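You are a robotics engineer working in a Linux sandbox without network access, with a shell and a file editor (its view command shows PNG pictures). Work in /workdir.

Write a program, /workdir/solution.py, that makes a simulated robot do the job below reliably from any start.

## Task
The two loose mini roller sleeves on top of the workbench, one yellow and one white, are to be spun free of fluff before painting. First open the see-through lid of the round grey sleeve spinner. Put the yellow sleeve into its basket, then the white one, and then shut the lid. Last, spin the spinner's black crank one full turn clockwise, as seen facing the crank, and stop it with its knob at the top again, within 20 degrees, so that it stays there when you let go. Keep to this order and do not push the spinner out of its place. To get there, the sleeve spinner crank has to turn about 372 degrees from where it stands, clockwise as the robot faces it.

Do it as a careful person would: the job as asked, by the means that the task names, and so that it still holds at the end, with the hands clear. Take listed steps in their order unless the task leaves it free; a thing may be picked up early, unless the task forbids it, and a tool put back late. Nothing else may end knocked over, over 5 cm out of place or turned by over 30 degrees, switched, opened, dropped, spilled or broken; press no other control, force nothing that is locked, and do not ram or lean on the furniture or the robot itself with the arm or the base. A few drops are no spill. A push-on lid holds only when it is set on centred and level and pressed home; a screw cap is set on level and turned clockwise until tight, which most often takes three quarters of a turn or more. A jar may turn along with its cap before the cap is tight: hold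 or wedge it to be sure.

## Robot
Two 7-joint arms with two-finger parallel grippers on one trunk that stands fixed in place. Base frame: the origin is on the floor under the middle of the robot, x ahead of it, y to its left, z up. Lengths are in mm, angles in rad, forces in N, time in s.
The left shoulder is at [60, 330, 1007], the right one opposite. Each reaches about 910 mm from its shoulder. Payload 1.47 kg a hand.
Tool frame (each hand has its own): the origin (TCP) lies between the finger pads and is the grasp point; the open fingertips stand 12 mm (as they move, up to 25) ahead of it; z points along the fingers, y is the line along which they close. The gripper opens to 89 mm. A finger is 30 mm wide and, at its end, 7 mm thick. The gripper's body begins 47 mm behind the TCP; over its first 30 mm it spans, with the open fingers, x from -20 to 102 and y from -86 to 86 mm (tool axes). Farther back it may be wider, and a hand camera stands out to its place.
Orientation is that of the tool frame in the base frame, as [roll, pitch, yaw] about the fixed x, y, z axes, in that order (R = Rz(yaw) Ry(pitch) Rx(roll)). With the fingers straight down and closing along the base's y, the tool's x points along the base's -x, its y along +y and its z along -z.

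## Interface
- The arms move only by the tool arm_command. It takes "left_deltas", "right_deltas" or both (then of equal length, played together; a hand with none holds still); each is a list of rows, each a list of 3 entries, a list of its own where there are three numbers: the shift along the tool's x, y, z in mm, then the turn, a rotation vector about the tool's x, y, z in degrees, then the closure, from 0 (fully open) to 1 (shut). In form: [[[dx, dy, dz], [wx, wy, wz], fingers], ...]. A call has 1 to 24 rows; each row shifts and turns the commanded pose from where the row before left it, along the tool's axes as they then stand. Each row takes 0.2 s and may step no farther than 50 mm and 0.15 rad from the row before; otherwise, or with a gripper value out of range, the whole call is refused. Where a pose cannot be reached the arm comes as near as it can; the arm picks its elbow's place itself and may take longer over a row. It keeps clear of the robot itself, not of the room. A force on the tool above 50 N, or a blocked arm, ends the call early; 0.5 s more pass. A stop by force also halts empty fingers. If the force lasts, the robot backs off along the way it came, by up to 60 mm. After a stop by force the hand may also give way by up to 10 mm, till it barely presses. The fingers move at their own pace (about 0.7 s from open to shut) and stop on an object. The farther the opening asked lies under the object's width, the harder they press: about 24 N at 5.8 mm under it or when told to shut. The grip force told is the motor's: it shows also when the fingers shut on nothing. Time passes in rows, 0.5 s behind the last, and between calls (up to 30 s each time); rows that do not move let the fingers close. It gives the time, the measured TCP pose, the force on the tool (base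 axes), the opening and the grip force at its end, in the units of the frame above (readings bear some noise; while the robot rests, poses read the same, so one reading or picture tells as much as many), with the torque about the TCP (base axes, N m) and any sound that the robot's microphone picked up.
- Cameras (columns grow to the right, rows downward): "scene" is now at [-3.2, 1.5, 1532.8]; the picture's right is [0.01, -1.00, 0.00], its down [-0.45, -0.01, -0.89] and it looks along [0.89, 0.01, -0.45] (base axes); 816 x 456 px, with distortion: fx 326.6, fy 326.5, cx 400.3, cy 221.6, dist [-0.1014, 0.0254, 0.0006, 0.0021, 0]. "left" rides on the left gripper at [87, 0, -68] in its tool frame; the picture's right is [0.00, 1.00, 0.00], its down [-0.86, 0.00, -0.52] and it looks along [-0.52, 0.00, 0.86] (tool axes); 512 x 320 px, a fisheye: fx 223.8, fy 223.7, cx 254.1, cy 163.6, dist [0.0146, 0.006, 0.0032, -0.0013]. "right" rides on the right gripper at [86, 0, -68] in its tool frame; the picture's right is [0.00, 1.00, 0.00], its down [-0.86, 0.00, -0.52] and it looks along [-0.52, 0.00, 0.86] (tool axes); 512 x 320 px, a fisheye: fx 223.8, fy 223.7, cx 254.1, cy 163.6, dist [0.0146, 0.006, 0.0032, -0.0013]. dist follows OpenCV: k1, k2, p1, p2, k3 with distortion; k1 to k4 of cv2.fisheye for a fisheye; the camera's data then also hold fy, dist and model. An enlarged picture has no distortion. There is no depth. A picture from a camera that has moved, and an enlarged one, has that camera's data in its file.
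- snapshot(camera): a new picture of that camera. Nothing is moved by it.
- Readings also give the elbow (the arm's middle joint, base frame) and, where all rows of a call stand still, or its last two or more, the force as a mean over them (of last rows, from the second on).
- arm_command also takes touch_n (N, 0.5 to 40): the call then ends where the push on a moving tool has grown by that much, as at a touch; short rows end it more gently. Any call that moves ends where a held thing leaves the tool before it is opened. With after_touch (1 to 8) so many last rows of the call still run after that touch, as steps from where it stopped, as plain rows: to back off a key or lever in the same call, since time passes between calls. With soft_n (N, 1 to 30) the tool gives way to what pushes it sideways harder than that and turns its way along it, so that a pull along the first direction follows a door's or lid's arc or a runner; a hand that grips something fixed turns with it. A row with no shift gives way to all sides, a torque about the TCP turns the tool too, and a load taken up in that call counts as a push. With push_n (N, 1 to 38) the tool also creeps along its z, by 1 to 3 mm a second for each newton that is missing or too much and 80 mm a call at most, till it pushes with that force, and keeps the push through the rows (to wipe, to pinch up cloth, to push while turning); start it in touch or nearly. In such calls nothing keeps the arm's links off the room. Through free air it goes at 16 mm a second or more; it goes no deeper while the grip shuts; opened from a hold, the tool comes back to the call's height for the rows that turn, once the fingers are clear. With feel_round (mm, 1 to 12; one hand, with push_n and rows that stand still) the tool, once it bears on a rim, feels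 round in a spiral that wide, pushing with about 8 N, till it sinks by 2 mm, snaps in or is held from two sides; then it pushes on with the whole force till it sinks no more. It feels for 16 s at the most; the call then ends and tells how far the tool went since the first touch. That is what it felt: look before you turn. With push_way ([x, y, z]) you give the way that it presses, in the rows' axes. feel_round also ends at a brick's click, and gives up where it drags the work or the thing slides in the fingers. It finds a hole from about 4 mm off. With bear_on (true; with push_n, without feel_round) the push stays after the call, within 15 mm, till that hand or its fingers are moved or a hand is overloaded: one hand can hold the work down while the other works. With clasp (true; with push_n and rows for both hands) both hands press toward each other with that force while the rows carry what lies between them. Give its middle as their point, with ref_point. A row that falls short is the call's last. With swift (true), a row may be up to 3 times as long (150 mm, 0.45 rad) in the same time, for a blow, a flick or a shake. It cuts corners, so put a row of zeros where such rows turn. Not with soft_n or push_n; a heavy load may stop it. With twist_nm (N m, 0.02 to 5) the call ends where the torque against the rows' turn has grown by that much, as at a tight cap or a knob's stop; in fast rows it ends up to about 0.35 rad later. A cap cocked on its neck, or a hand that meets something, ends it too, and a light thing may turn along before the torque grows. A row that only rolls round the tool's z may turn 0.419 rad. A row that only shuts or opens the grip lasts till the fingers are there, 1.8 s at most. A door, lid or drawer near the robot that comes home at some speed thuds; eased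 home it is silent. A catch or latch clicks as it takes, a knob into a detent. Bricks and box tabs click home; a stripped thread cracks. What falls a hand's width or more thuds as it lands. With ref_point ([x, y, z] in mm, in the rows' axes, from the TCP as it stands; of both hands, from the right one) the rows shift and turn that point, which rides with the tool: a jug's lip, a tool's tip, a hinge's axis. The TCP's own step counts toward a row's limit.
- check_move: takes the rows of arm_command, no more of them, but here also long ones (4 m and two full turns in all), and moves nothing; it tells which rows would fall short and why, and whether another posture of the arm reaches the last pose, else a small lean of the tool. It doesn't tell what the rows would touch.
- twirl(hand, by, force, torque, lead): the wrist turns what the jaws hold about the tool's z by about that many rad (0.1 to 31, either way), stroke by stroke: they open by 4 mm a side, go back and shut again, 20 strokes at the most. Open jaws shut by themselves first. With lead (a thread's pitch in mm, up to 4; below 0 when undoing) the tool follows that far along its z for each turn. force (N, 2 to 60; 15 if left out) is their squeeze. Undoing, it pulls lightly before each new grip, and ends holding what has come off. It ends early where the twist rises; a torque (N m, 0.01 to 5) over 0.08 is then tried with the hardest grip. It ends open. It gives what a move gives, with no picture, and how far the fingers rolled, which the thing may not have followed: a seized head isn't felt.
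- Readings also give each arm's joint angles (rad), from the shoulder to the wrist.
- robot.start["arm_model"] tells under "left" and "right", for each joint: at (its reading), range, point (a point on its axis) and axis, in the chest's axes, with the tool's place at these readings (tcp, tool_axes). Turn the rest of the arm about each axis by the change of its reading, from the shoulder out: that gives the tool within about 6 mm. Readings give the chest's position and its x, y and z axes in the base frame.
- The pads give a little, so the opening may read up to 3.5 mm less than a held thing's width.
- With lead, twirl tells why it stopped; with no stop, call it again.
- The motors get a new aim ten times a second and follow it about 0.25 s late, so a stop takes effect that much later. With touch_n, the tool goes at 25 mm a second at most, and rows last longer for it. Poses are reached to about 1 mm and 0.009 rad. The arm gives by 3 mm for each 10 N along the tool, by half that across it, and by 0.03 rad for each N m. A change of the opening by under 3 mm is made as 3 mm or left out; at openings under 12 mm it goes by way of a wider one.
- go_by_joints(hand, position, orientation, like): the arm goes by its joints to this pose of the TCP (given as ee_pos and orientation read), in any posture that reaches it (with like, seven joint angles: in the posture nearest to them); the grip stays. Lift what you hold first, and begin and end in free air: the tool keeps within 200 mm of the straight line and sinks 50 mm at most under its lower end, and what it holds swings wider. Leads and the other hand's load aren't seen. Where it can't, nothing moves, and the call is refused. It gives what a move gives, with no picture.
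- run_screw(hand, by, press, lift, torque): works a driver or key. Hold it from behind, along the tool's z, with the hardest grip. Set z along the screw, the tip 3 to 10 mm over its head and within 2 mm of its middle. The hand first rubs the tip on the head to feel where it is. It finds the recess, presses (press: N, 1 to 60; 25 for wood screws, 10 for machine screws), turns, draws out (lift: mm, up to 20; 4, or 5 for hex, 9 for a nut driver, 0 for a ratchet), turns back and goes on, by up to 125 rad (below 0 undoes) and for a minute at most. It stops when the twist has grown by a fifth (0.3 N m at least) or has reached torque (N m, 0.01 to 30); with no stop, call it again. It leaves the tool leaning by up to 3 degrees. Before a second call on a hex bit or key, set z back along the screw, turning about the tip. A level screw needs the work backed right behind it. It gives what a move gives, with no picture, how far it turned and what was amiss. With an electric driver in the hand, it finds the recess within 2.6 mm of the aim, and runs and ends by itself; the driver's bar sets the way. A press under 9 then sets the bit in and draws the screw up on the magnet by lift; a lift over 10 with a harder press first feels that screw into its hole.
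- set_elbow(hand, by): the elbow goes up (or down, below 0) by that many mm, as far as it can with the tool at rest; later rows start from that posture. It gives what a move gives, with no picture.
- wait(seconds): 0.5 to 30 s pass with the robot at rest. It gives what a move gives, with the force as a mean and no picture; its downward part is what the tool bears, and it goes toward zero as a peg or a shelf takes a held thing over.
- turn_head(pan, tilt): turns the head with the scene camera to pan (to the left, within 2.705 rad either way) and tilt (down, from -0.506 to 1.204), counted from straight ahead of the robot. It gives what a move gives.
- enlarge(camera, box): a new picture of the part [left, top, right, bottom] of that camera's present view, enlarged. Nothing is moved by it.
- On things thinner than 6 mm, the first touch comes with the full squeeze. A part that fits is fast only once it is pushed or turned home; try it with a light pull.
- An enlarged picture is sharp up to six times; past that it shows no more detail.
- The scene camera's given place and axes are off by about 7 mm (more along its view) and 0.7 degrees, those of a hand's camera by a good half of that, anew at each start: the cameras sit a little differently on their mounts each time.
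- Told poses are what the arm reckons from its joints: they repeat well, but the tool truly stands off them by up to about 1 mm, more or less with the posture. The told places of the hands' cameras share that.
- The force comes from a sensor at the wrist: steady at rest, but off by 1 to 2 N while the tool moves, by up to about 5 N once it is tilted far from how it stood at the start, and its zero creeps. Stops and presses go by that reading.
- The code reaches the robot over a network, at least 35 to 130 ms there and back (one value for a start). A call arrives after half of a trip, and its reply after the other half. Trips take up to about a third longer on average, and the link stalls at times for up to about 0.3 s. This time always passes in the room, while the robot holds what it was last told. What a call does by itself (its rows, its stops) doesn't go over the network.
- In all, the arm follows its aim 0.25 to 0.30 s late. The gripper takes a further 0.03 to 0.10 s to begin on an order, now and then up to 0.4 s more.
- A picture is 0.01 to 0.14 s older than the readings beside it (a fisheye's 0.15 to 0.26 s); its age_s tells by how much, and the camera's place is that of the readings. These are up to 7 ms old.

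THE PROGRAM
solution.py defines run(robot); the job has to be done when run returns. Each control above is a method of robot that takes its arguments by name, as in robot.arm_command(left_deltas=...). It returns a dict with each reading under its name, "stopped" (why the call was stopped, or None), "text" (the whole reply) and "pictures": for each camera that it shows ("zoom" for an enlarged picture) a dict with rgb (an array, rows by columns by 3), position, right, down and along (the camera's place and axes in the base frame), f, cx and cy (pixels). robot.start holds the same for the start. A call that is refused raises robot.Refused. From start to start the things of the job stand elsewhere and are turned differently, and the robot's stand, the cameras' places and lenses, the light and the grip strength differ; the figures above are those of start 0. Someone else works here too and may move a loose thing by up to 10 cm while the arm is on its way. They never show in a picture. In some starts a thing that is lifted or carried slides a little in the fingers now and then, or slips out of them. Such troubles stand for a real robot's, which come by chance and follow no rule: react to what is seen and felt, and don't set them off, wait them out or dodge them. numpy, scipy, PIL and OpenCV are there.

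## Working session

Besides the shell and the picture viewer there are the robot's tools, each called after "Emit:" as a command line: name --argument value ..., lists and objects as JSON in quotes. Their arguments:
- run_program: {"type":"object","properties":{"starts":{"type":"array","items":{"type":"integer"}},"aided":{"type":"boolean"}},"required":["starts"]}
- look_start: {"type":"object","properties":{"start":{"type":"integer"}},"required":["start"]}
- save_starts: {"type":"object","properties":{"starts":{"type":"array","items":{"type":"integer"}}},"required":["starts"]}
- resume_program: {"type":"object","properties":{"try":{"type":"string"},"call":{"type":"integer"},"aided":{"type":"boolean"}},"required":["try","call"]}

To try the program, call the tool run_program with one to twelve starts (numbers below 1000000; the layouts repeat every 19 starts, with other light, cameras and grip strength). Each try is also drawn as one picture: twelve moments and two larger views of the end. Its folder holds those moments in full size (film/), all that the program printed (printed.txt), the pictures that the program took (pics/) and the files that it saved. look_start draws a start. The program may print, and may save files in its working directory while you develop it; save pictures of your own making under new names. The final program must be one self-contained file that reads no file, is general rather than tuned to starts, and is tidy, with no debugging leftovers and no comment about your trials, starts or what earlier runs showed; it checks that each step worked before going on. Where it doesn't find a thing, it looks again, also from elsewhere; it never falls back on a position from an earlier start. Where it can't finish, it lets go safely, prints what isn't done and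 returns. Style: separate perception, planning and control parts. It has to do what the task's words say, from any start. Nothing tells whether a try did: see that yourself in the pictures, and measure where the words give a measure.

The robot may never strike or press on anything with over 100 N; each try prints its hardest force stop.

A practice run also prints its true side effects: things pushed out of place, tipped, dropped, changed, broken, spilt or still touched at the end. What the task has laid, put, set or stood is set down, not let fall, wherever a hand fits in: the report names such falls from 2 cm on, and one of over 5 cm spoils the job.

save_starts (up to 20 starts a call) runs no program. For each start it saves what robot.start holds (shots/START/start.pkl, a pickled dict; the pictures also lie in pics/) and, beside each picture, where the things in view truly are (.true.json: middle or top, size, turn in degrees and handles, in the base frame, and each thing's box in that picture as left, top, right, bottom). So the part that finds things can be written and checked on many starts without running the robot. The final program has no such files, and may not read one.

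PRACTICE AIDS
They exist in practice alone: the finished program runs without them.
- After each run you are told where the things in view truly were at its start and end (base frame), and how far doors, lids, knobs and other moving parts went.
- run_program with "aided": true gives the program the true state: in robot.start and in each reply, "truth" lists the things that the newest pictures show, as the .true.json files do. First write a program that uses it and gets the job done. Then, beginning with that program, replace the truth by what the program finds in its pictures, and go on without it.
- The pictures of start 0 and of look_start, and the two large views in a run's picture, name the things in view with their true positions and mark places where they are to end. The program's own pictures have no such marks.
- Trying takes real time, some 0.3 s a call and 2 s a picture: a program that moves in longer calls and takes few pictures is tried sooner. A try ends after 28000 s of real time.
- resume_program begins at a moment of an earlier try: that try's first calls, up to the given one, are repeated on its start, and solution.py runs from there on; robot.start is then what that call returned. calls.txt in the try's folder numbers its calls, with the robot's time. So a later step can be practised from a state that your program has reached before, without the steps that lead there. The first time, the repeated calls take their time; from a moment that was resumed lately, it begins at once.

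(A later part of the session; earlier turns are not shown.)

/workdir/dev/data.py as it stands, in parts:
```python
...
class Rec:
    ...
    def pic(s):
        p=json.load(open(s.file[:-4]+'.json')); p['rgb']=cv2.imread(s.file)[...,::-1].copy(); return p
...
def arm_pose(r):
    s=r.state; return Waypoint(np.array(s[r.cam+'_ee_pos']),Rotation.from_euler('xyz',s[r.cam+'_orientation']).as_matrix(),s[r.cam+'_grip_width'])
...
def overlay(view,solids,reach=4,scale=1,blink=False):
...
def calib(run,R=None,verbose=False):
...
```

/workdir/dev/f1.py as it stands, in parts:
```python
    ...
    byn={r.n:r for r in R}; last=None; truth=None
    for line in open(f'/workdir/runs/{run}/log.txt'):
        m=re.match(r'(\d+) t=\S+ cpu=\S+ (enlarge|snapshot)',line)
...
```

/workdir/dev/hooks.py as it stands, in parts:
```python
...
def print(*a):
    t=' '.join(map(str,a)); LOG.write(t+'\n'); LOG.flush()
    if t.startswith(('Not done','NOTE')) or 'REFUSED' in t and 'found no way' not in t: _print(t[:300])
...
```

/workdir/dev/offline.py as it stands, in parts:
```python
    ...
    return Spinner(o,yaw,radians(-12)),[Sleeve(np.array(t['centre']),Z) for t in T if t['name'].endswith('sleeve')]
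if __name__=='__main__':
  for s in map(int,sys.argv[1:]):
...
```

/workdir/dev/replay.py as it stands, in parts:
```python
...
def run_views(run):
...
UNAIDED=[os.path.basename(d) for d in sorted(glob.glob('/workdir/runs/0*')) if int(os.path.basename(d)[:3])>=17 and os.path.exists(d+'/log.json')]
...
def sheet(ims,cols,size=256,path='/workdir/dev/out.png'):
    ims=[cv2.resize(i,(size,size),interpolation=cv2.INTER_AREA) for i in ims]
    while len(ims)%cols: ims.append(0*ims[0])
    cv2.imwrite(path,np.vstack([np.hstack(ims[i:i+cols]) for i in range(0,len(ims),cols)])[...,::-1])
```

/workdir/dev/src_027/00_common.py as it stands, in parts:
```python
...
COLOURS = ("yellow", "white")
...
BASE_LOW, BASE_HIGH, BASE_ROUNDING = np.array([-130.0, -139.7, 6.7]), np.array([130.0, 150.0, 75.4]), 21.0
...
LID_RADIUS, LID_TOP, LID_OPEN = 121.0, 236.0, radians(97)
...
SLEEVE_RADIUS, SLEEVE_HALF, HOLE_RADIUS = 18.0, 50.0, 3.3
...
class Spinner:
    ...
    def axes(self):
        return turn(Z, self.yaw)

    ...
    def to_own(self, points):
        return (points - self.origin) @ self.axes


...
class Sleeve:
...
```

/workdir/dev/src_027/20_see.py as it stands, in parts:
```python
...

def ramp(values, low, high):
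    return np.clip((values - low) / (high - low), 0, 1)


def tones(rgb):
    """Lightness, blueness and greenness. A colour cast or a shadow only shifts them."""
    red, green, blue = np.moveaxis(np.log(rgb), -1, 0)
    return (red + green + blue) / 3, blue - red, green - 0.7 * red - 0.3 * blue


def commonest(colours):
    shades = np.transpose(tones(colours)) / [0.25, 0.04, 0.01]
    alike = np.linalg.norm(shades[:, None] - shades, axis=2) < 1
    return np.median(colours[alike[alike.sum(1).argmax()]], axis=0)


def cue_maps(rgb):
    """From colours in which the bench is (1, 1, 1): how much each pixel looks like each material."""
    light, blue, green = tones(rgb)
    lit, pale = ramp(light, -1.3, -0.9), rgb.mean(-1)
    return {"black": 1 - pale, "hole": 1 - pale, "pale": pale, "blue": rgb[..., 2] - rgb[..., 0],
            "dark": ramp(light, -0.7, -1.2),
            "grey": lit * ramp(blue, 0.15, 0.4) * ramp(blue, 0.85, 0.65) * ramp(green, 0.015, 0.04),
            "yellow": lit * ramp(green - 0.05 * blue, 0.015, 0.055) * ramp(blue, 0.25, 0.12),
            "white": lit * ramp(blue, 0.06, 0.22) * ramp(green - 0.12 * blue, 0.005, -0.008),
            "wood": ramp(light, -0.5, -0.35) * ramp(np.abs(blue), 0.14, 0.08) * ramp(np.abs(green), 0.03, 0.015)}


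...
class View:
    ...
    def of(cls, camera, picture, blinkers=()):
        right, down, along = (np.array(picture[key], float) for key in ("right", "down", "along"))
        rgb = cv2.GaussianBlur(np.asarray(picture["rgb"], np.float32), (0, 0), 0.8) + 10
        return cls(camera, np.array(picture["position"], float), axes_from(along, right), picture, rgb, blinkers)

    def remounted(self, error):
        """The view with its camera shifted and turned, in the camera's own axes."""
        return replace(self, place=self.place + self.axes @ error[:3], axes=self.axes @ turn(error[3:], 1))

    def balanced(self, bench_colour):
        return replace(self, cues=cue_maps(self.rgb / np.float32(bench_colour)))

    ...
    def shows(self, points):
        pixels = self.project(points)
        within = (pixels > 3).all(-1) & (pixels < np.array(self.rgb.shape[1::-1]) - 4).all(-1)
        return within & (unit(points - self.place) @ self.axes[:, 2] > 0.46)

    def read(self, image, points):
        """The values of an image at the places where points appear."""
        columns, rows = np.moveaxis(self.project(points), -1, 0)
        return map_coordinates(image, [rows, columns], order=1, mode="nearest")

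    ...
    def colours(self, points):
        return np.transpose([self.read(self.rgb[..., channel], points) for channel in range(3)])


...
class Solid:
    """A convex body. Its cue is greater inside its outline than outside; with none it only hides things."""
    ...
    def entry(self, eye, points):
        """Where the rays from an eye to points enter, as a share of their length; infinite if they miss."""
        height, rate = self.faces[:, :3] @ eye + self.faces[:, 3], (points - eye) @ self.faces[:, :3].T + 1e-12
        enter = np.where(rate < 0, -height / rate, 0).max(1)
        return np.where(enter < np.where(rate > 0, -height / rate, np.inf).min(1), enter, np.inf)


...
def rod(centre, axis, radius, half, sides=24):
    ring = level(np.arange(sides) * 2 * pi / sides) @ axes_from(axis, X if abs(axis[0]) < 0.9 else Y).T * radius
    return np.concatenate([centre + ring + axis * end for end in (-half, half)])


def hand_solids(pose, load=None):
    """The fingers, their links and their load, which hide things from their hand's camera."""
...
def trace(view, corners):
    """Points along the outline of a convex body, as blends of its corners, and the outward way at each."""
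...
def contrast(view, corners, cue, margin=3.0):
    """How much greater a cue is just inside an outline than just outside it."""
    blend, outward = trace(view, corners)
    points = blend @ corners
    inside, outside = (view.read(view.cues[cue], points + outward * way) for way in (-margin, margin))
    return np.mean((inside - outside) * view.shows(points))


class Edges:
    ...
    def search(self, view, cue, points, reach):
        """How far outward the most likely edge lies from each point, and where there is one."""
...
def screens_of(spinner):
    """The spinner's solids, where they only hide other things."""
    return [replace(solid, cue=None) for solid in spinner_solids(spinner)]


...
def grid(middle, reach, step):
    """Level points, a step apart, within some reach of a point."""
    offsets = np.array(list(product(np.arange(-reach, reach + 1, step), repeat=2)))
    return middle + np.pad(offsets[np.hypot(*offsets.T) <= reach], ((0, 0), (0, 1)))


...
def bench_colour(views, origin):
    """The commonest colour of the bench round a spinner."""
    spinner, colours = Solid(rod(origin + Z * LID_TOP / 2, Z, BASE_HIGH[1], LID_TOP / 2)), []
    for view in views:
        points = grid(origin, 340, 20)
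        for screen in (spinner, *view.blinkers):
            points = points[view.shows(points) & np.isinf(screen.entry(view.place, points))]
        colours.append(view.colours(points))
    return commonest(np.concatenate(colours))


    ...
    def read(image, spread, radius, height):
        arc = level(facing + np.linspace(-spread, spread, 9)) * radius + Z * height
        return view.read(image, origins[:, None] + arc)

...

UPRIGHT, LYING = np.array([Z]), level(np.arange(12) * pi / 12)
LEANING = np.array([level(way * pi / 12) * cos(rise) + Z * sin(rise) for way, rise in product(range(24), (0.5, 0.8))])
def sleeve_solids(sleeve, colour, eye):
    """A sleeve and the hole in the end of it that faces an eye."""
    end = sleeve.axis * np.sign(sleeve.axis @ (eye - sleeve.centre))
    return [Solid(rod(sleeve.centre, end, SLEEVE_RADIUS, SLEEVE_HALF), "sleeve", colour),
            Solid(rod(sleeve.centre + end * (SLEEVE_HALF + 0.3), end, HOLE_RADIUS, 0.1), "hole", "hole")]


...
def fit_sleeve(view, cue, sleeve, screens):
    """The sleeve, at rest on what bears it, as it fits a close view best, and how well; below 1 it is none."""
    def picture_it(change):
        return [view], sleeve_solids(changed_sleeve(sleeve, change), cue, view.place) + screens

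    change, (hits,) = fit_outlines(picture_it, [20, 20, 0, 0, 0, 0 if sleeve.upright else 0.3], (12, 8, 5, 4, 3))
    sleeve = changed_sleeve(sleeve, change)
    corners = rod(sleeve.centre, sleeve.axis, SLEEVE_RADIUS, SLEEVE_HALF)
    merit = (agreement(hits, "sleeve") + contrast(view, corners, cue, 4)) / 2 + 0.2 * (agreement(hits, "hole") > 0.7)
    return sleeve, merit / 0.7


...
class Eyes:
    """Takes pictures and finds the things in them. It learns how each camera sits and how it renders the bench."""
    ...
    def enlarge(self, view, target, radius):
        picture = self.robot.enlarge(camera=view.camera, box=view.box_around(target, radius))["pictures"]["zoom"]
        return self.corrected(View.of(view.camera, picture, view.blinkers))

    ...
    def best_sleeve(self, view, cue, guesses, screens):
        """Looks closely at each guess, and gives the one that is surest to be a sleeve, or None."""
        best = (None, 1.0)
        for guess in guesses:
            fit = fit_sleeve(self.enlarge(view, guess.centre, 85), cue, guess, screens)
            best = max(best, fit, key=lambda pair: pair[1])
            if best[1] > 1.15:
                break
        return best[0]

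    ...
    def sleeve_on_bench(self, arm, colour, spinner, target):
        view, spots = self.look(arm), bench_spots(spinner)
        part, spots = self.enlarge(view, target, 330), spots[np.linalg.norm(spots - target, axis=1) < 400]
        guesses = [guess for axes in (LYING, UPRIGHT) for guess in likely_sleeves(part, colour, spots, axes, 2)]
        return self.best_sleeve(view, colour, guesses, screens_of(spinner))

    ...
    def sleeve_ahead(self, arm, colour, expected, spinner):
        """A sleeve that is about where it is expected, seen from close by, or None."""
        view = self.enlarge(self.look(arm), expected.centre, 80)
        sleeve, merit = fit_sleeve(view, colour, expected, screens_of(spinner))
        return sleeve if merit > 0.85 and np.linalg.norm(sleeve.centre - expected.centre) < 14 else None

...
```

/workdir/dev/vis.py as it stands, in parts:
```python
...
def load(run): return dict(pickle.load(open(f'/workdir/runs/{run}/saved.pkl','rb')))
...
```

```bash
cd /workdir; cat > dev/f2.py <<'E'
# recomputes the merits with the present code and labels them
exec(open('/workdir/dev/replay.py').read())
from multiprocessing import Pool
F=pickle.load(open('/workdir/dev/fits.pkl','rb'))
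def job(run):
    R,sp,mk=run_views(run); byn={r.n:r for r in R}; out=[]; done=[]
    for o in F:
        if o['run']!=run: continue
        r=byn[o['n']]; pos=np.array(r.pic['position'])
        if any(np.linalg.norm(o['c']-c)<3 and np.linalg.norm(pos-p)<10 and k==o['cue'] for c,p,k in done): continue
        if o['merit']<0.45 and 'sleeve_ahead' not in o['who']: continue
        done.append((o['c'],pos,o['cue']))
        s,m=fit_sleeve(mk(r),o['cue'],Sleeve(o['c'],o['a']),screens_of(sp))
        d=[np.linalg.norm(np.array(t['centre'])-s.centre) for t in (r.truth or []) if t['name'].endswith('sleeve')]
        out.append(dict(o,now=float(m),aided=bool(R[0].truth or R[1].truth),d=min(d,default=999)))
    return out
with Pool(2) as p: G=sum(p.map(job,sorted({o['run'] for o in F}),1),[])
pickle.dump(G,open('/workdir/dev/fits2.pkl','wb')); print(len(G))
B=[-9,.4,.6,.7,.8,.9,1,1.1,1.2,1.4,9]; print(B)
for cue in COLOURS:
  for kind in ('standing_sleeve','sleeve_on_bench','sleeve_ahead'):
    for name,f in (('true',lambda o:o['aided'] and o['d']<12),('false',lambda o:o['aided'] and o['d']>=12),('unaided',lambda o:not o['aided'])):
      m=np.array([o['now'] for o in G if o['cue']==cue and kind in o['who'] and f(o)])
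      print(cue,kind,name,len(m),np.histogram(m,B)[0])
E
export OMP_NUM_THREADS=1 OPENBLAS_NUM_THREADS=1; time python3 dev/f2.py
```

```text
1141
[-9, 0.4, 0.6, 0.7, 0.8, 0.9, 1, 1.1, 1.2, 1.4, 9]
yellow standing_sleeve true 44 [ 0  0  0  0  0  0  0  0  0 44]
yellow standing_sleeve false 48 [ 0  7 13  8  3  5  3  0  0  9]
yellow standing_sleeve unaided 43 [ 0  0  1  0  0  0  0  0  1 41]
yellow sleeve_on_bench true 64 [ 0  0  0  6  6  6 10 11 14 11]
yellow sleeve_on_bench false 79 [ 0 45 15 11  6  1  0  0  0  1]
yellow sleeve_on_bench unaided 1 [0 0 0 0 0 0 0 0 0 1]
yellow sleeve_ahead true 120 [  0   0   0   0   1   1   1   2   5 110]
yellow sleeve_ahead false 5 [0 0 0 1 1 0 0 0 0 3]
yellow sleeve_ahead unaided 69 [ 0  0  0  0  0  0  0  0  0 69]
white standing_sleeve true 43 [ 0  0  0  0  0  0  0  0  9 34]
white standing_sleeve false 32 [ 0 11  2  3  4  4  0  1  1  6]
white standing_sleeve unaided 51 [ 1  2  0  0  2  0  0  1 10 35]
white sleeve_on_bench true 25 [ 0  0  0  0  0  0  0  0 12 13]
white sleeve_on_bench false 224 [  0 104  57  23  26  11   1   1   1   0]
white sleeve_on_bench unaided 14 [0 1 2 2 3 2 0 0 3 1]
white sleeve_ahead true 95 [ 0  0  1  1  2  0  1  1  5 84]
white sleeve_ahead false 6 [2 0 1 0 0 0 0 0 0 3]
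white sleeve_ahead unaided 90 [ 0  0  0  0  0  0  0  2  3 85]
real	0m53.793s
user	1m29.088s
sys	0m8.499s
```

```bash
cd /workdir; cat > dev/f3.py <<'E'
exec(open('/workdir/dev/replay.py').read())
G=pickle.load(open('/workdir/dev/fits2.pkl','rb')); cache={}
def tile(o):
    if o['run'] not in cache: cache[o['run']]=run_views(o['run'])
    R,sp,mk=cache[o['run']]; r=[r for r in R if r.n==o['n']][0]; v=mk(r)
    s,m=fit_sleeve(v,o['cue'],Sleeve(o['c'],o['a']),screens_of(sp))
    im=overlay(v,sleeve_solids(s,o['cue'],v.place)+screens_of(sp),3)
    cv2.putText(im,f"{o['run'][1:3]}_{o['run'][9:]} {o['n']} {o['cam'][0]} {o['cue'][0]} {m:.2f} d{o['d']:.0f}",(4,40),0,1.1,(255,0,0),3)
    return im
if __name__=='__main__':
    S=[o for o in G if eval(sys.argv[1])]; print(len(S))
    sheet([tile(o) for o in S[:48]],8,200)
E
python3 dev/f3.py "o['aided'] and o['d']>=12 and o['now']>0.92"
```

```text
48
```

View /workdir/dev/out.png

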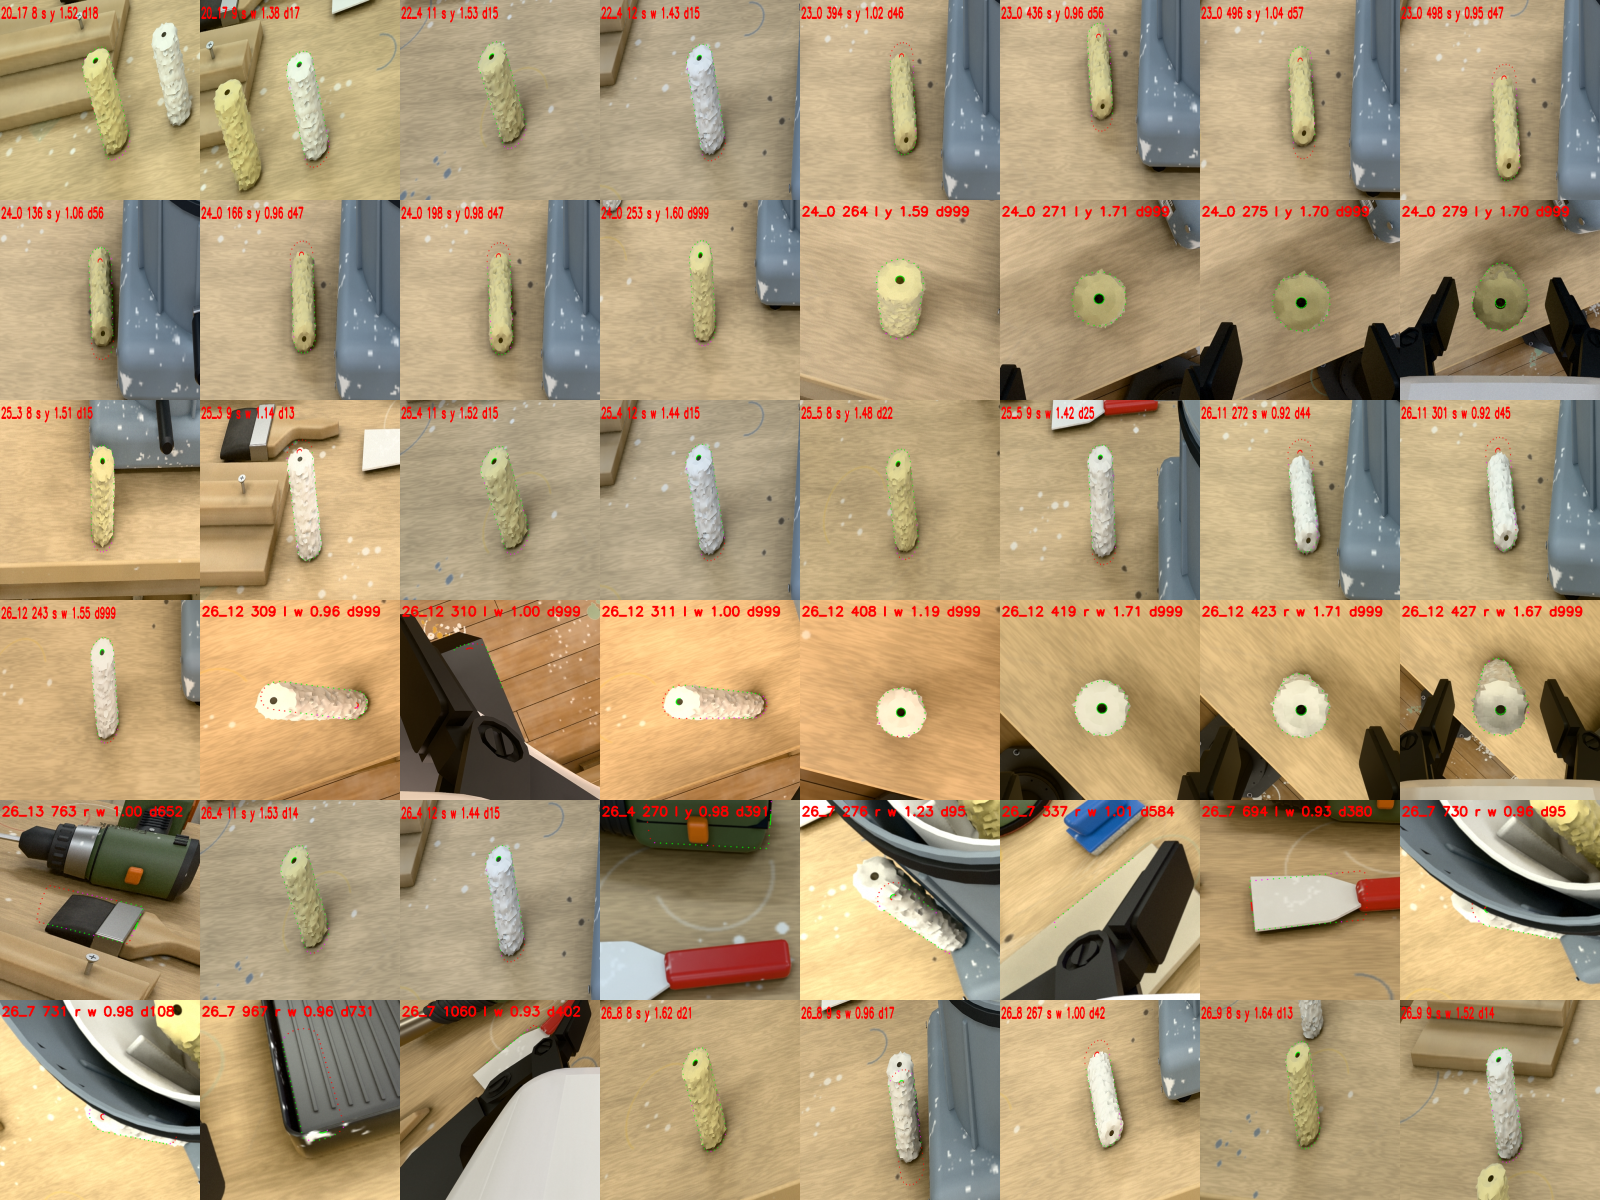

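```bash
cd /workdir; cat > dev/f4.py <<'E'
exec(open('/workdir/dev/replay.py').read())
print(pickle.load(open('/workdir/runs/026_start7/calib.pkl','rb'))[3])
G=pickle.load(open('/workdir/dev/fits2.pkl','rb')); cache={}; P={k:[] for k in('yellow','white','bench')}; rng=np.random.default_rng(0)
clip=[]
for o in G:
    if o['now']<1.15: continue
    if o['run'] not in cache: cache={o['run']:run_views(o['run'])}
    R,sp,mk=cache[o['run']]; r=[r for r in R if r.n==o['n']][0]; v=mk(r)
    b=pickle.load(open(f"/workdir/runs/{o['run']}/calib.pkl",'rb'))[3][o['cam']]
    s=Sleeve(o['c'],o['a']); blend,out=trace(v,rod(s.centre,s.axis,18,50)); p=blend@rod(s.centre,s.axis,18,50)
    ins=v.colours(p-out*rng.uniform(4,10,(len(p),1))); outs=v.colours(p+out*rng.uniform(5,12,(len(p),1)))
    clip.append((o['run'],o['cam'],o['cue'],(ins[:,0]>260).mean(),(ins[:,1]>260).mean(),(outs[:,0]>260).mean(),o['now']))
    for k,c in ((o['cue'],ins),('bench',outs)):
        c=c[c.max(1)<255]; P[k].append(np.log(c/b))
P={k:np.concatenate(v) for k,v in P.items()}; pickle.dump(P,open('/workdir/dev/tones.pkl','wb'))
for c in clip:
    if c[3]>0.3: print(c[0],c[1],c[2],np.array(c[3:]))
im=np.full((700,1500,3),255,np.uint8)
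for k,col in (('bench',(60,60,60)),('yellow',(0,170,220)),('white',(255,0,0))):
    r,g,b=P[k][::2].T; L=(r+g+b)/3
    for x,y in zip(b-g,g-r): cv2.circle(im,(int(250+x*800),int(450-y*1500)),0,col)
    for x,y in zip(L,g-.7*r-.3*b-.05*(b-r)): cv2.circle(im,(int(1300+x*400),int(450-y*2500)),0,col)
for t in np.arange(-.3,.61,.1): cv2.putText(im,'%.1f'%t,(int(240+t*800),690),0,.4,0); cv2.putText(im,'%.1f'%t,(0,int(450-t*1500)),0,.4,0); cv2.putText(im,'%.2f'%(t/2),(760,int(450-t*1250)),0,.4,0); cv2.putText(im,'%.1f'%(-2*t),(int(1290-t*800),690),0,.4,0)
cv2.imwrite('/workdir/dev/out.png',im)
E
python3 dev/f4.py
```

```text
{'left': array([204.55, 173.76, 126.72], dtype=float32), 'scene': array([205.56, 173.05, 126.58], dtype=float32), 'right': array([247.84, 214.8 , 155.71], dtype=float32)}
018_start14 scene white [0.53 0.24 0.   1.28]
018_start14 right yellow [0.83 0.57 0.13 1.68]
018_start14 right yellow [0.7  0.   0.07 1.71]
018_start14 scene white [0.51 0.24 0.   1.2 ]
022_start12 left white [0.72 0.06 0.   1.26]
022_start12 left white [0.32 0.   0.   1.65]
022_start12 left white [0.38 0.   0.   1.53]
022_start6 left white [0.43 0.2  0.   1.71]
024_start18 left yellow [0.39 0.   0.   1.58]
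026_start12 left white [0.38 0.   0.   1.71]
026_start12 left white [0.42 0.   0.02 1.54]
026_start12 left white [0.37 0.   0.24 1.37]
026_start12 left white [1.   0.   0.   1.19]
026_start7 right white [0.38 0.3  0.13 1.23]
028_start33 left white [0.47 0.43 0.   1.71]
028_start33 left white [0.97 0.89 0.36 1.63]
028_start33 right white [0.61 0.61 0.15 1.64]
```

View /workdir/dev/out.png

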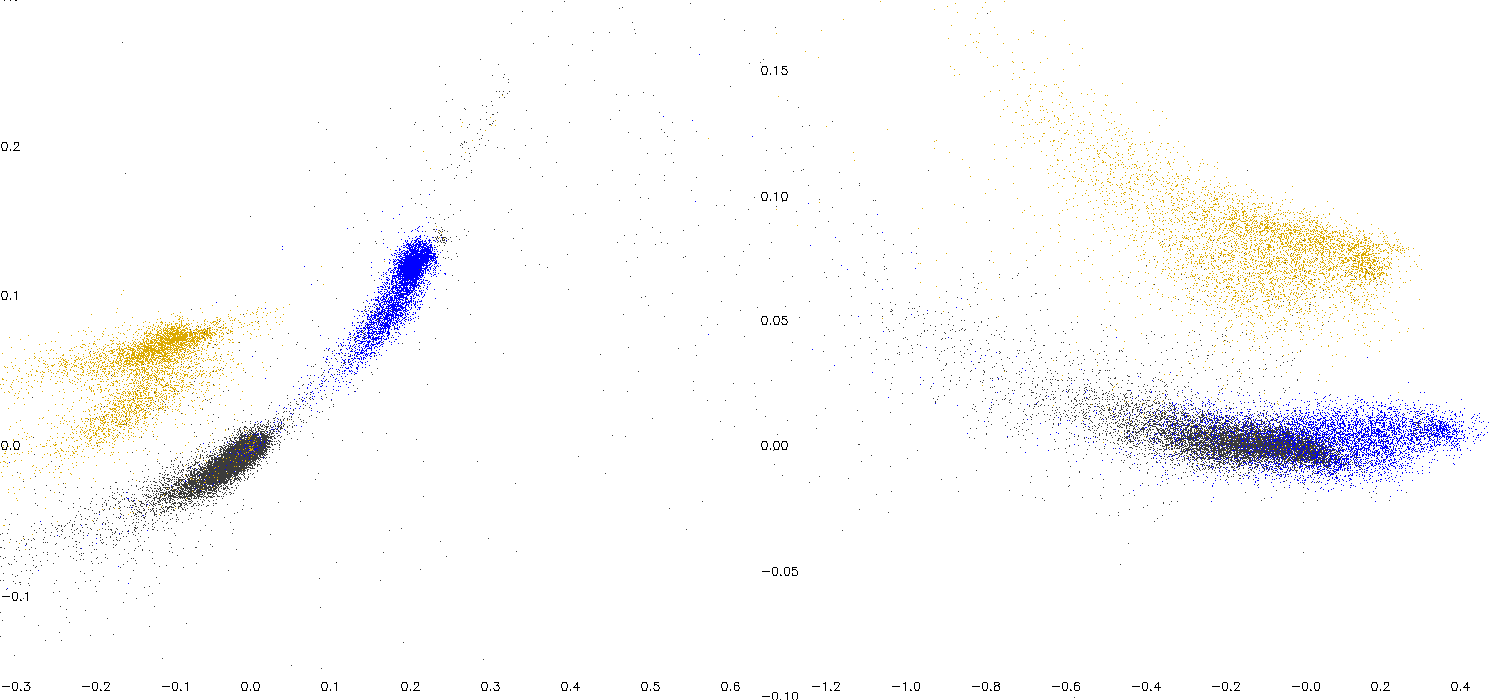

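```bash
cd /workdir; python3 - <<'E'
p='src/20_see.py'; s=open(p).read()
s=s.replace('''def cue_maps(rgb):''','''def without_glare(rgb, bench_colour):
    """Colours in which the bench is (1, 1, 1). A channel that has run over is told from the ones that have not."""
    red, green, blue = np.moveaxis(np.log(rgb / np.float32(bench_colour)), -1, 0)
    red_over, green_over, _ = np.moveaxis(ramp(rgb, BRIGHTEST - 8, BRIGHTEST - 2), -1, 0)
    green += green_over * np.maximum(blue - green - np.interp(blue - green, [0.09, 0.15], [-0.07, 0.2]), 0)
    red += red_over * np.maximum(green - red - np.interp(blue - green, [-0.06, -0.02, 0.2], [0.07, -0.01, 0.11]), 0)
    return np.exp(np.stack([red, green, blue], -1))


def cue_maps(rgb):''')
s=s.replace('''def ramp(values, low, high):''','''DARKEST, BRIGHTEST = 10, 265  # a picture's values are raised, so that those of black have a logarithm


def ramp(values, low, high):''')
s=s.replace("(0, 0), 0.8) + 10","(0, 0), 0.8) + DARKEST")
s=s.replace("cue_maps(self.rgb / np.float32(bench_colour))","cue_maps(without_glare(self.rgb, bench_colour))")
s=s.replace('''lit * ramp(green - 0.05 * blue, 0.015, 0.055)''','''lit * ramp(green - 0.05 * blue + 0.05 * np.minimum(light, 0), 0.015, 0.05)''')
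open(p,'w').write(s)
E
cat > dev/f5.py <<'E'
# merits of true and false sleeves at raised exposures:  f5.py old|new
exec(open('/workdir/dev/replay.py').read())
if sys.argv[1]=='old': exec(open('/workdir/dev/src_027/20_see.py').read())
from multiprocessing import Pool
G=pickle.load(open('/workdir/dev/fits2.pkl','rb'))
def label(o):
    if o['now']>1.25 or (o['aided'] and o['d']<12): return 'true'
    if o['aided'] and 110<o['d']<999 and o['now']>0.65: return 'false'
rng=np.random.default_rng(0)
G=[o for o in G if label(o) and (o['now']<1.35 or rng.uniform()<0.25)]
LEVELS=[None]+[int(a) for a in sys.argv[2:]]
def job(run):
    R,sp,mk=run_views(run); byn={r.n:r for r in R}; out=[]
    _,_,M,C=pickle.load(open(f'/workdir/runs/{run}/calib.pkl','rb'))
    for o in G:
        if o['run']!=run: continue
        r=byn[o['n']]; res=[]
        for lv in LEVELS:
            b=C[r.cam]-10; k=max(lv/b[0],1) if lv else 1; p=r.pic
            p['rgb']=np.clip(p['rgb']*k,0,255).round().astype(np.uint8)
            v=View.of(r.cam,p,() if r.cam=='scene' else hand_solids(arm_pose(r))).remounted(M[r.cam]).balanced(np.minimum(b*k,255)+10)
            s,m=fit_sleeve(v,o['cue'],Sleeve(o['c']+[2,-2,0],o['a']),screens_of(sp)); res.append((m,np.linalg.norm(s.centre-o['c'])))
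        out.append(dict(o,res=np.array(res),label=label(o)))
    return out
with Pool(2) as p: H=sum(p.map(job,sorted({o['run'] for o in G}),1),[])
pickle.dump(H,open(f'/workdir/dev/fits_{sys.argv[1]}.pkl','wb'))
B=[-9,.6,.7,.8,.9,1,1.1,1.2,1.4,9]; print(B)
for cue in COLOURS:
  for lab in('true','false'):
    for kind in (('standing_sleeve','sleeve_on_bench','sleeve_ahead') if lab=='true' else ('',)):
      m=np.array([o['res'] for o in H if o['cue']==cue and kind in o['who'] and o['label']==lab])
      print(f'{cue:6s} {lab:5s} {kind:15s}',*[' '.join('%2d'%c for c in np.histogram(m[:,i,0],B)[0])+' |' for i in range(len(LEVELS))])
E
export OMP_NUM_THREADS=1 OPENBLAS_NUM_THREADS=1; time python3 dev/f5.py old 240 255 270; python3 dev/f5.py new 240 255 270
```

```text
[-9, 0.6, 0.7, 0.8, 0.9, 1, 1.1, 1.2, 1.4, 9]
yellow true  standing_sleeve  1  0  0  0  0  0  0  0 17 |  1  0  0  0  0  0  0  0 17 |  1  0  0  0  0  1  0  2 14 |  0  1  3  2  3  5  2  2  0 |
yellow true  sleeve_on_bench  0  1  4  8  5 10 11 13  3 |  0  0  9  2  7 11 11 12  3 |  0  1  9  2  8 10 12 11  2 |  4  1  4  4 14  9 10  9  0 |
yellow true  sleeve_ahead     0  0  0  2  0  1  2  1 45 |  0  0  0  2  0  2  2  3 42 |  0  0  0  2  0  3  1  5 40 |  1  0  0  1  1  3  4  7 34 |
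yellow false                  0  3  8  0  1  0  0  0  0 |  1  1  7  1  2  0  0  0  0 |  2  2  6  0  2  0  0  0  0 |  8  0  0  3  1  0  0  0  0 |
white  true  standing_sleeve  0  0  0  0  0  0  0  8 20 |  0  0  0  0  0  0  1  7 20 |  0  0  0  1  0  0  0  7 20 |  0  0  0  0  0  0  0 10 18 |
white  true  sleeve_on_bench  0  0  0  0  0  0  0 13  0 |  0  0  0  0  0  1  0 12  0 |  0  0  0  1  0  0  0 12  0 |  0  0  0  0  0  0  0 13  0 |
white  true  sleeve_ahead     0  1  1  2  0  1  1  5 42 |  0  2  0  2  1  0  1  5 42 |  0  1  1  1  4  0  2  3 41 |  1  0  3  0  2  0  0  6 41 |
white  false                  1 31 21 25  5  1  0  0  0 |  1 31 23 21  7  1  0  0  0 |  3 31 19 25  5  1  0  0  0 |  8 28 19 24  5  0  0  0  0 |
[-9, 0.6, 0.7, 0.8, 0.9, 1, 1.1, 1.2, 1.4, 9]
yellow true  standing_sleeve  1  0  0  0  0  0  0  0 17 |  1  0  0  0  0  0  0  0 17 |  1  0  0  0  0  1  0  2 14 |  2  1  3  3  5  2  2  0  0 |
yellow true  sleeve_on_bench  0  0  0  0  0  4 13 29  9 |  0  0  0  0  0  4 17 25  9 |  0  0  0  0  1  4 16 25  9 |  1  0  1  4 10 19 13  7  0 |
yellow true  sleeve_ahead     0  0  0  1  0  0  2  3 45 |  0  0  0  1  0  2  0  4 44 |  0  0  0  1  0  2  1  3 44 |  0  0  0  1  1  3  2 12 32 |
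yellow false                  8  0  1  3  0  0  0  0  0 |  8  1  1  2  0  0  0  0  0 |  8  0  3  1  0  0  0  0  0 |  8  0  1  1  2  0  0  0  0 |
white  true  standing_sleeve  0  0  0  0  0  0  0  7 21 |  0  0  0  0  0  0  0  7 21 |  0  0  0  0  0  0  0  7 21 |  0  0  0  0  0  0  0  9 19 |
white  true  sleeve_on_bench  0  0  0  0  0  0  0 13  0 |  0  0  0  0  0  0  1 12  0 |  0  0  0  0  0  0  1 12  0 |  0  0  0  0  0  0  0 13  0 |
white  true  sleeve_ahead     0  1  0  1  0  2  2  3 44 |  0  1  0  1  2  0  2  3 44 |  0  1  0  2  1  0  2  3 44 |  1  0  3  0  2  0  0  3 44 |
white  false                  1 31 21 25  5  1  0  0  0 |  1 35 20 21  6  1  0  0  0 |  2 32 17 28  4  1  0  0  0 |  6 32 17 23  6  0  0  0  0 |
real	0m41.376s
user	1m13.773s
sys	0m1.930s
```

```bash
cd /workdir; python3 - <<'E'
p='src/20_see.py'; s=open(p).read()
s=s.replace('''"white": lit * ramp(blue, 0.06, 0.22)''','''"white": ramp(light, -0.9, -0.5) * ramp(blue, 0.06, 0.22)''')
s=s.replace('''    def read(self, image, points):
        """The values''','''    def sees(self, points, screens=()):
        """Which of a list of points are in the picture, and hidden neither by the hand nor by the screens."""
        seen = self.shows(points)
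        for screen in (*self.blinkers, *screens):
            seen[seen] = np.isinf(screen.entry(self.place, points[seen]))
        return seen

    def read(self, image, points):
        """The values''')
s=s.replace('''    spinner, colours = Solid(rod(origin + Z * LID_TOP / 2, Z, BASE_HIGH[1], LID_TOP / 2)), []
    for view in views:
        points = grid(origin, 340, 20)
        for screen in (spinner, *view.blinkers):
            points = points[view.shows(points) & np.isinf(screen.entry(view.place, points))]
        colours.append(view.colours(points))
    return commonest(np.concatenate(colours))
''','''    spinner, points = Solid(rod(origin + Z * LID_TOP / 2, Z, BASE_HIGH[1], LID_TOP / 2)), grid(origin, 340, 20)
    return commonest(np.concatenate([view.colours(points[view.sees(points, [spinner])]) for view in views]))
''')
s=s.replace("return np.mean((inside - outside) * view.shows(points))","return np.mean((inside - outside) * view.sees(points))")
s=s.replace('''        part, spots = self.enlarge(view, target, 330), spots[np.linalg.norm(spots - target, axis=1) < 400]
''','''        part, spots = self.enlarge(view, target, 330), spots[np.linalg.norm(spots - target, axis=1) < 400]
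        spots = spots[part.sees(spots + Z * SLEEVE_RADIUS)]
''')
open(p,'w').write(s)
E
export OMP_NUM_THREADS=1 OPENBLAS_NUM_THREADS=1; python3 dev/f5.py new 255
cat > dev/s5.py <<'E'
# the whole on-bench search on recorded views, with the wide enlargement standing in for the close ones
exec(open('/workdir/dev/replay.py').read())
if sys.argv[1]=='old': exec(open('/workdir/dev/src_027/20_see.py').read())
from multiprocessing import Pool
def job(run):
    R,sp,mk=run_views(run); out=[]
    txt=open(f'/workdir/runs/{run}/log.txt').read()
    for i,r in enumerate(R):
        if 'sleeve_on_bench' not in r.who or r.zoom: continue
        colour=re.search(r"= sleeve_on_bench \['(\w+)'\]",txt[txt.index(f'\n{r.n} t='):])
        if not colour: continue
        colour=colour[1]; part=mk(R[i+1]); E=Eyes(None); E.look=lambda arm:part; E.enlarge=lambda v,t,r:part
        way=part.axes[:,2]; target=part.place+way*(880-part.place[2])/way[2]
        fits=[]; global fit_sleeve; f0=fit_sleeve
        def spy(*a): x=f0(*a); fits.append(x); return x
        fit_sleeve=spy; s=E.sleeve_on_bench(None,colour,sp,target); fit_sleeve=f0
        T=[np.array(t['centre']) for t in r.seen if t['centre'][2]<940 and t['centre'][2]>880]
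        T=[c for c in T if part.shows(c[None])[0] and part.read(part.cues['yellow'],(c+[0,0,9])[None])[0]>0.5 if colour=='yellow'] if colour=='yellow' else [c for c in T if part.shows(c[None])[0] and part.read(part.cues['yellow'],(c+[0,0,9])[None])[0]<0.5]
        out.append((run,r.n,colour,s and s.centre.round(),[round(float(f[1]),2) for f in fits],T))
    return out
with Pool(2) as p: H=sum(p.map(job,UNAIDED,1),[])
ok=miss=false=none=0
for run,n,colour,s,m,T in H:
    good=s is not None and any(np.linalg.norm(s-c)<15 for c in T)
    if good: ok+=1
    elif s is None and not T: none+=1
    else:
        miss+=s is None; false+=s is not None
        if len(sys.argv)>2: print(run,n,colour,s,m,T)
print(ok,miss,false,none)
E
python3 dev/s5.py old; python3 dev/s5.py new v
```

```text
[-9, 0.6, 0.7, 0.8, 0.9, 1, 1.1, 1.2, 1.4, 9]
yellow true  standing_sleeve  1  0  0  0  0  0  0  0 17 |  1  0  0  0  0  1  0  2 14 |
yellow true  sleeve_on_bench  0  0  0  0  0  4 13 29  9 |  0  0  0  0  1  4 16 25  9 |
yellow true  sleeve_ahead     0  0  0  1  0  0  2  3 45 |  0  0  0  1  0  2  1  3 44 |
yellow false                  8  0  1  3  0  0  0  0  0 |  8  0  3  1  0  0  0  0  0 |
white  true  standing_sleeve  0  0  0  0  0  0  0  7 21 |  0  0  0  0  0  0  0  7 21 |
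white  true  sleeve_on_bench  0  0  0  0  0  0  0 13  0 |  0  0  0  0  0  0  0 13  0 |
white  true  sleeve_ahead     0  1  0  1  1  1  2  3 44 |  0  1  0  1  2  0  2  3 44 |
white  false                 15 29 19 16  5  0  0  0  0 | 15 27 20 17  5  0  0  0  0 |
71 28 23 134
017_start0 185 white [650. 287. 899.] [1.34] []
017_start0 252 white [649. 287. 899.] [1.32] []
019_start21 144 yellow [539. 240. 898.] [1.34] []
019_start21 237 white [705. 255. 898.] [1.39] []
021_start34 230 white [924. 148. 898.] [1.01, 0.19, 0.4, 0.24] []
023_start18 463 yellow None [0.94, 0.51, 0.23, 0.26] [array([465., 504., 897.])]
023_start18 495 yellow None [0.96, 0.42, 0.19, 0.33] [array([465., 504., 897.])]
024_start0 260 yellow [496. 138. 931.] [0.67, 0.69, 1.65] []
025_start3 158 yellow [1057.   73.  898.] [1.2] []
025_start3 294 white None [0.61, 0.67, 0.64, 0.48] [array([ 1010., -1050.,   896.])]
025_start3 617 white [918. 150. 898.] [1.07, 0.3, 0.15, 0.55] []
025_start3 743 white [1321.  154.  898.] [0.61, 1.05, 0.42, 0.51] []
025_start3 759 white None [0.93, 0.72, 0.54, 0.72] [array([ 1010., -1050.,   896.])]
025_start3 786 white [922. 151. 898.] [1.03, 0.35, 0.3, 0.22] []
026_start12 249 white [500. 129. 930.] [0.99, 0.73, 1.71] []
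026_start12 257 white [500. 129. 930.] [0.93, 0.62, 1.67] []
026_start12 279 white [500. 129. 930.] [0.99, 0.89, 1.71] []
026_start12 307 white [501. 132. 930.] [1.1, 0.69, 1.58] []
026_start12 396 white [501. 129. 930.] [0.93, 0.45, 1.68] []
026_start12 404 white [501. 129. 930.] [0.86, 0.44, 1.71] []
026_start13 376 white [ 760. -540.  899.] [1.03, 0.81, 0.21, 0.26] []
026_start13 670 white [1043. -828.  899.] [0.59, 1.14, 0.52, 0.25] []
026_start13 862 white [ 758. -548.  899.] [1.09, 0.36, 0.28, 0.73] []
026_start7 219 white None [0.36, 0.7, 0.62, 0.61] [array([ 1010., -1050.,   896.])]
026_start7 247 white [797. -66. 899.] [1.0, 1.18] []
026_start7 363 white [916. 148. 899.] [1.12, 0.35, 0.05, 0.08] []
026_start7 389 white [678.  27. 931.] [0.91, 0.63, 1.12, 0.79] []
026_start7 505 white None [0.81, 0.71, 0.75, 0.48] [array([ 1010., -1050.,   896.])]
026_start7 555 white [673.   9. 931.] [0.78, 0.64, 1.02, 0.83] []
026_start7 638 white [921. 150. 899.] [1.06, 0.88, 0.23, 0.78] []
026_start7 692 white [924. 149. 899.] [1.03, 0.91, 0.38, 0.48] []
026_start7 726 white [623.  36. 931.] [0.88, 0.76, 1.3] []
026_start7 978 white [919. 150. 899.] [1.11, 0.95, 0.23, 0.4] []
028_start33 190 white [496. 127. 930.] [0.63, 1.11, 1.7] []
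94 6 28 128
```

```bash
cd /workdir; python3 - <<'E'
p='src/20_see.py'; s=open(p).read()
s=s.replace('''UPRIGHT, LYING = np.array([Z]),''','''LEAST_MERIT = {"yellow": 0.68, "white": 0.75}
UPRIGHT, LYING = np.array([Z]),''')
s=s.replace("return sleeve, merit / 0.7\n","return sleeve, merit / LEAST_MERIT[cue]\n")
s=s.replace("if best[1] > 1.15:","if best[1] > 1.25:")
s=s.replace("if merit > 0.85 and","if merit > 0.82 and")
open(p,'w').write(s)
E
cat > dev/k1.py <<'E'
exec(open('/workdir/dev/replay.py').read())
im=np.full((900,1500,3),255,np.uint8)
f=lambda p:(int(400-p[1]*.8),int(400-p[0]*.8)); g=lambda p:(int(1150-p[1]*.8),int(800-p[2]*.8))
cv2.circle(im,f([0,0]),int(123*.8),(0,0,0)); cv2.line(im,f([-240,500]),f([-240,-500]),(0,0,0)); cv2.line(im,g([0,500,0]),g([0,-400,0]),(0,0,0)); cv2.rectangle(im,g([0,120,0]),g([0,-120,230]),(0,0,0))
for run in UNAIDED:
    if run[:3] not in sys.argv[1:]: continue
    _,sp,_=run_views(run); way=[]; t0=0
    for line in open(f'/workdir/runs/{run}/log.txt'):
        m=re.search(r't=(\S+) .* ([lr]) p=\[(.*?)\] .* w=(\S+)',line)
        if m and 10<float(m[4])<40 and re.search('stand|pick|go_to_start',line) and 'swing_lid' not in line and 'turn_crank' not in line and (way or 'pick' in line):
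            way.append((float(m[1]),m[2],sp.to_own(np.array(m[3].split(','),float))))
        elif way and (m and m[2]==way[-1][1] or '= stand' in line):
            P=np.array([w[2] for w in way]); col=(255,0,0) if way[0][1]=='l' else (0,0,255)
            for a,b in zip(P,P[1:]): cv2.line(im,f(a),f(b),col); cv2.line(im,g(a),g(b),col)
            if len(P)>3: print(run,way[0][1],'%.0f s'%(way[-1][0]-way[0][0]),len(P),'min x %.0f max z %.0f len %.0f'%(P[:,0].min(),P[:,2].max(),np.linalg.norm(np.diff(P,axis=0),axis=1).sum()))
            way=[]
cv2.imwrite('/workdir/dev/out.png',im)
E
python3 dev/k1.py 019 020 021 028
```

```text
019_start20 l 24 s 12 min x -26 max z 375 len 754
019_start20 l 24 s 12 min x -165 max z 463 len 747
019_start21 l 25 s 13 min x -255 max z 819 len 1611
019_start21 l 26 s 14 min x -260 max z 478 len 1134
019_start21 r 28 s 15 min x -182 max z 556 len 1054
019_start22 l 24 s 11 min x -191 max z 377 len 643
019_start22 l 24 s 12 min x -70 max z 421 len 890
019_start23 l 27 s 12 min x -113 max z 387 len 843
019_start23 l 24 s 11 min x -56 max z 379 len 696
019_start24 r 28 s 15 min x -131 max z 491 len 899
019_start24 l 26 s 13 min x -65 max z 426 len 1005
019_start37 l 25 s 12 min x -15 max z 398 len 789
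019_start37 l 25 s 12 min x -175 max z 369 len 756
020_start17 l 24 s 11 min x -9 max z 388 len 817
020_start17 l 26 s 12 min x -121 max z 468 len 891
020_start21 r 32 s 15 min x -149 max z 567 len 1119
020_start21 l 24 s 12 min x -127 max z 640 len 1159
021_start25 l 25 s 12 min x -8 max z 457 len 807
021_start25 l 26 s 12 min x -74 max z 478 len 832
021_start26 l 25 s 12 min x -106 max z 377 len 826
021_start26 l 24 s 12 min x -70 max z 378 len 748
021_start27 r 26 s 14 min x -157 max z 383 len 774
021_start27 l 26 s 12 min x -102 max z 476 len 810
021_start28 l 22 s 12 min x -146 max z 387 len 844
021_start28 l 25 s 12 min x -73 max z 378 len 867
021_start29 r 28 s 14 min x -116 max z 770 len 1407
021_start29 r 27 s 14 min x -185 max z 406 len 774
021_start30 l 25 s 12 min x -90 max z 389 len 850
021_start30 l 24 s 12 min x -55 max z 485 len 870
021_start31 l 26 s 13 min x -26 max z 375 len 1210
021_start31 l 24 s 12 min x -69 max z 428 len 701
021_start34 l 25 s 12 min x -174 max z 376 len 667
021_start34 l 27 s 13 min x -238 max z 665 len 1280
021_start35 l 23 s 11 min x -172 max z 388 len 655
021_start35 l 25 s 12 min x -55 max z 470 len 829
021_start41 l 26 s 12 min x -190 max z 498 len 802
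021_start41 l 25 s 12 min x -86 max z 410 len 860
028_start33 r 28 s 13 min x -66 max z 737 len 1337
028_start33 l 23 s 12 min x -148 max z 305 len 738
028_start33 r 26 s 12 min x -138 max z 415 len 737
```

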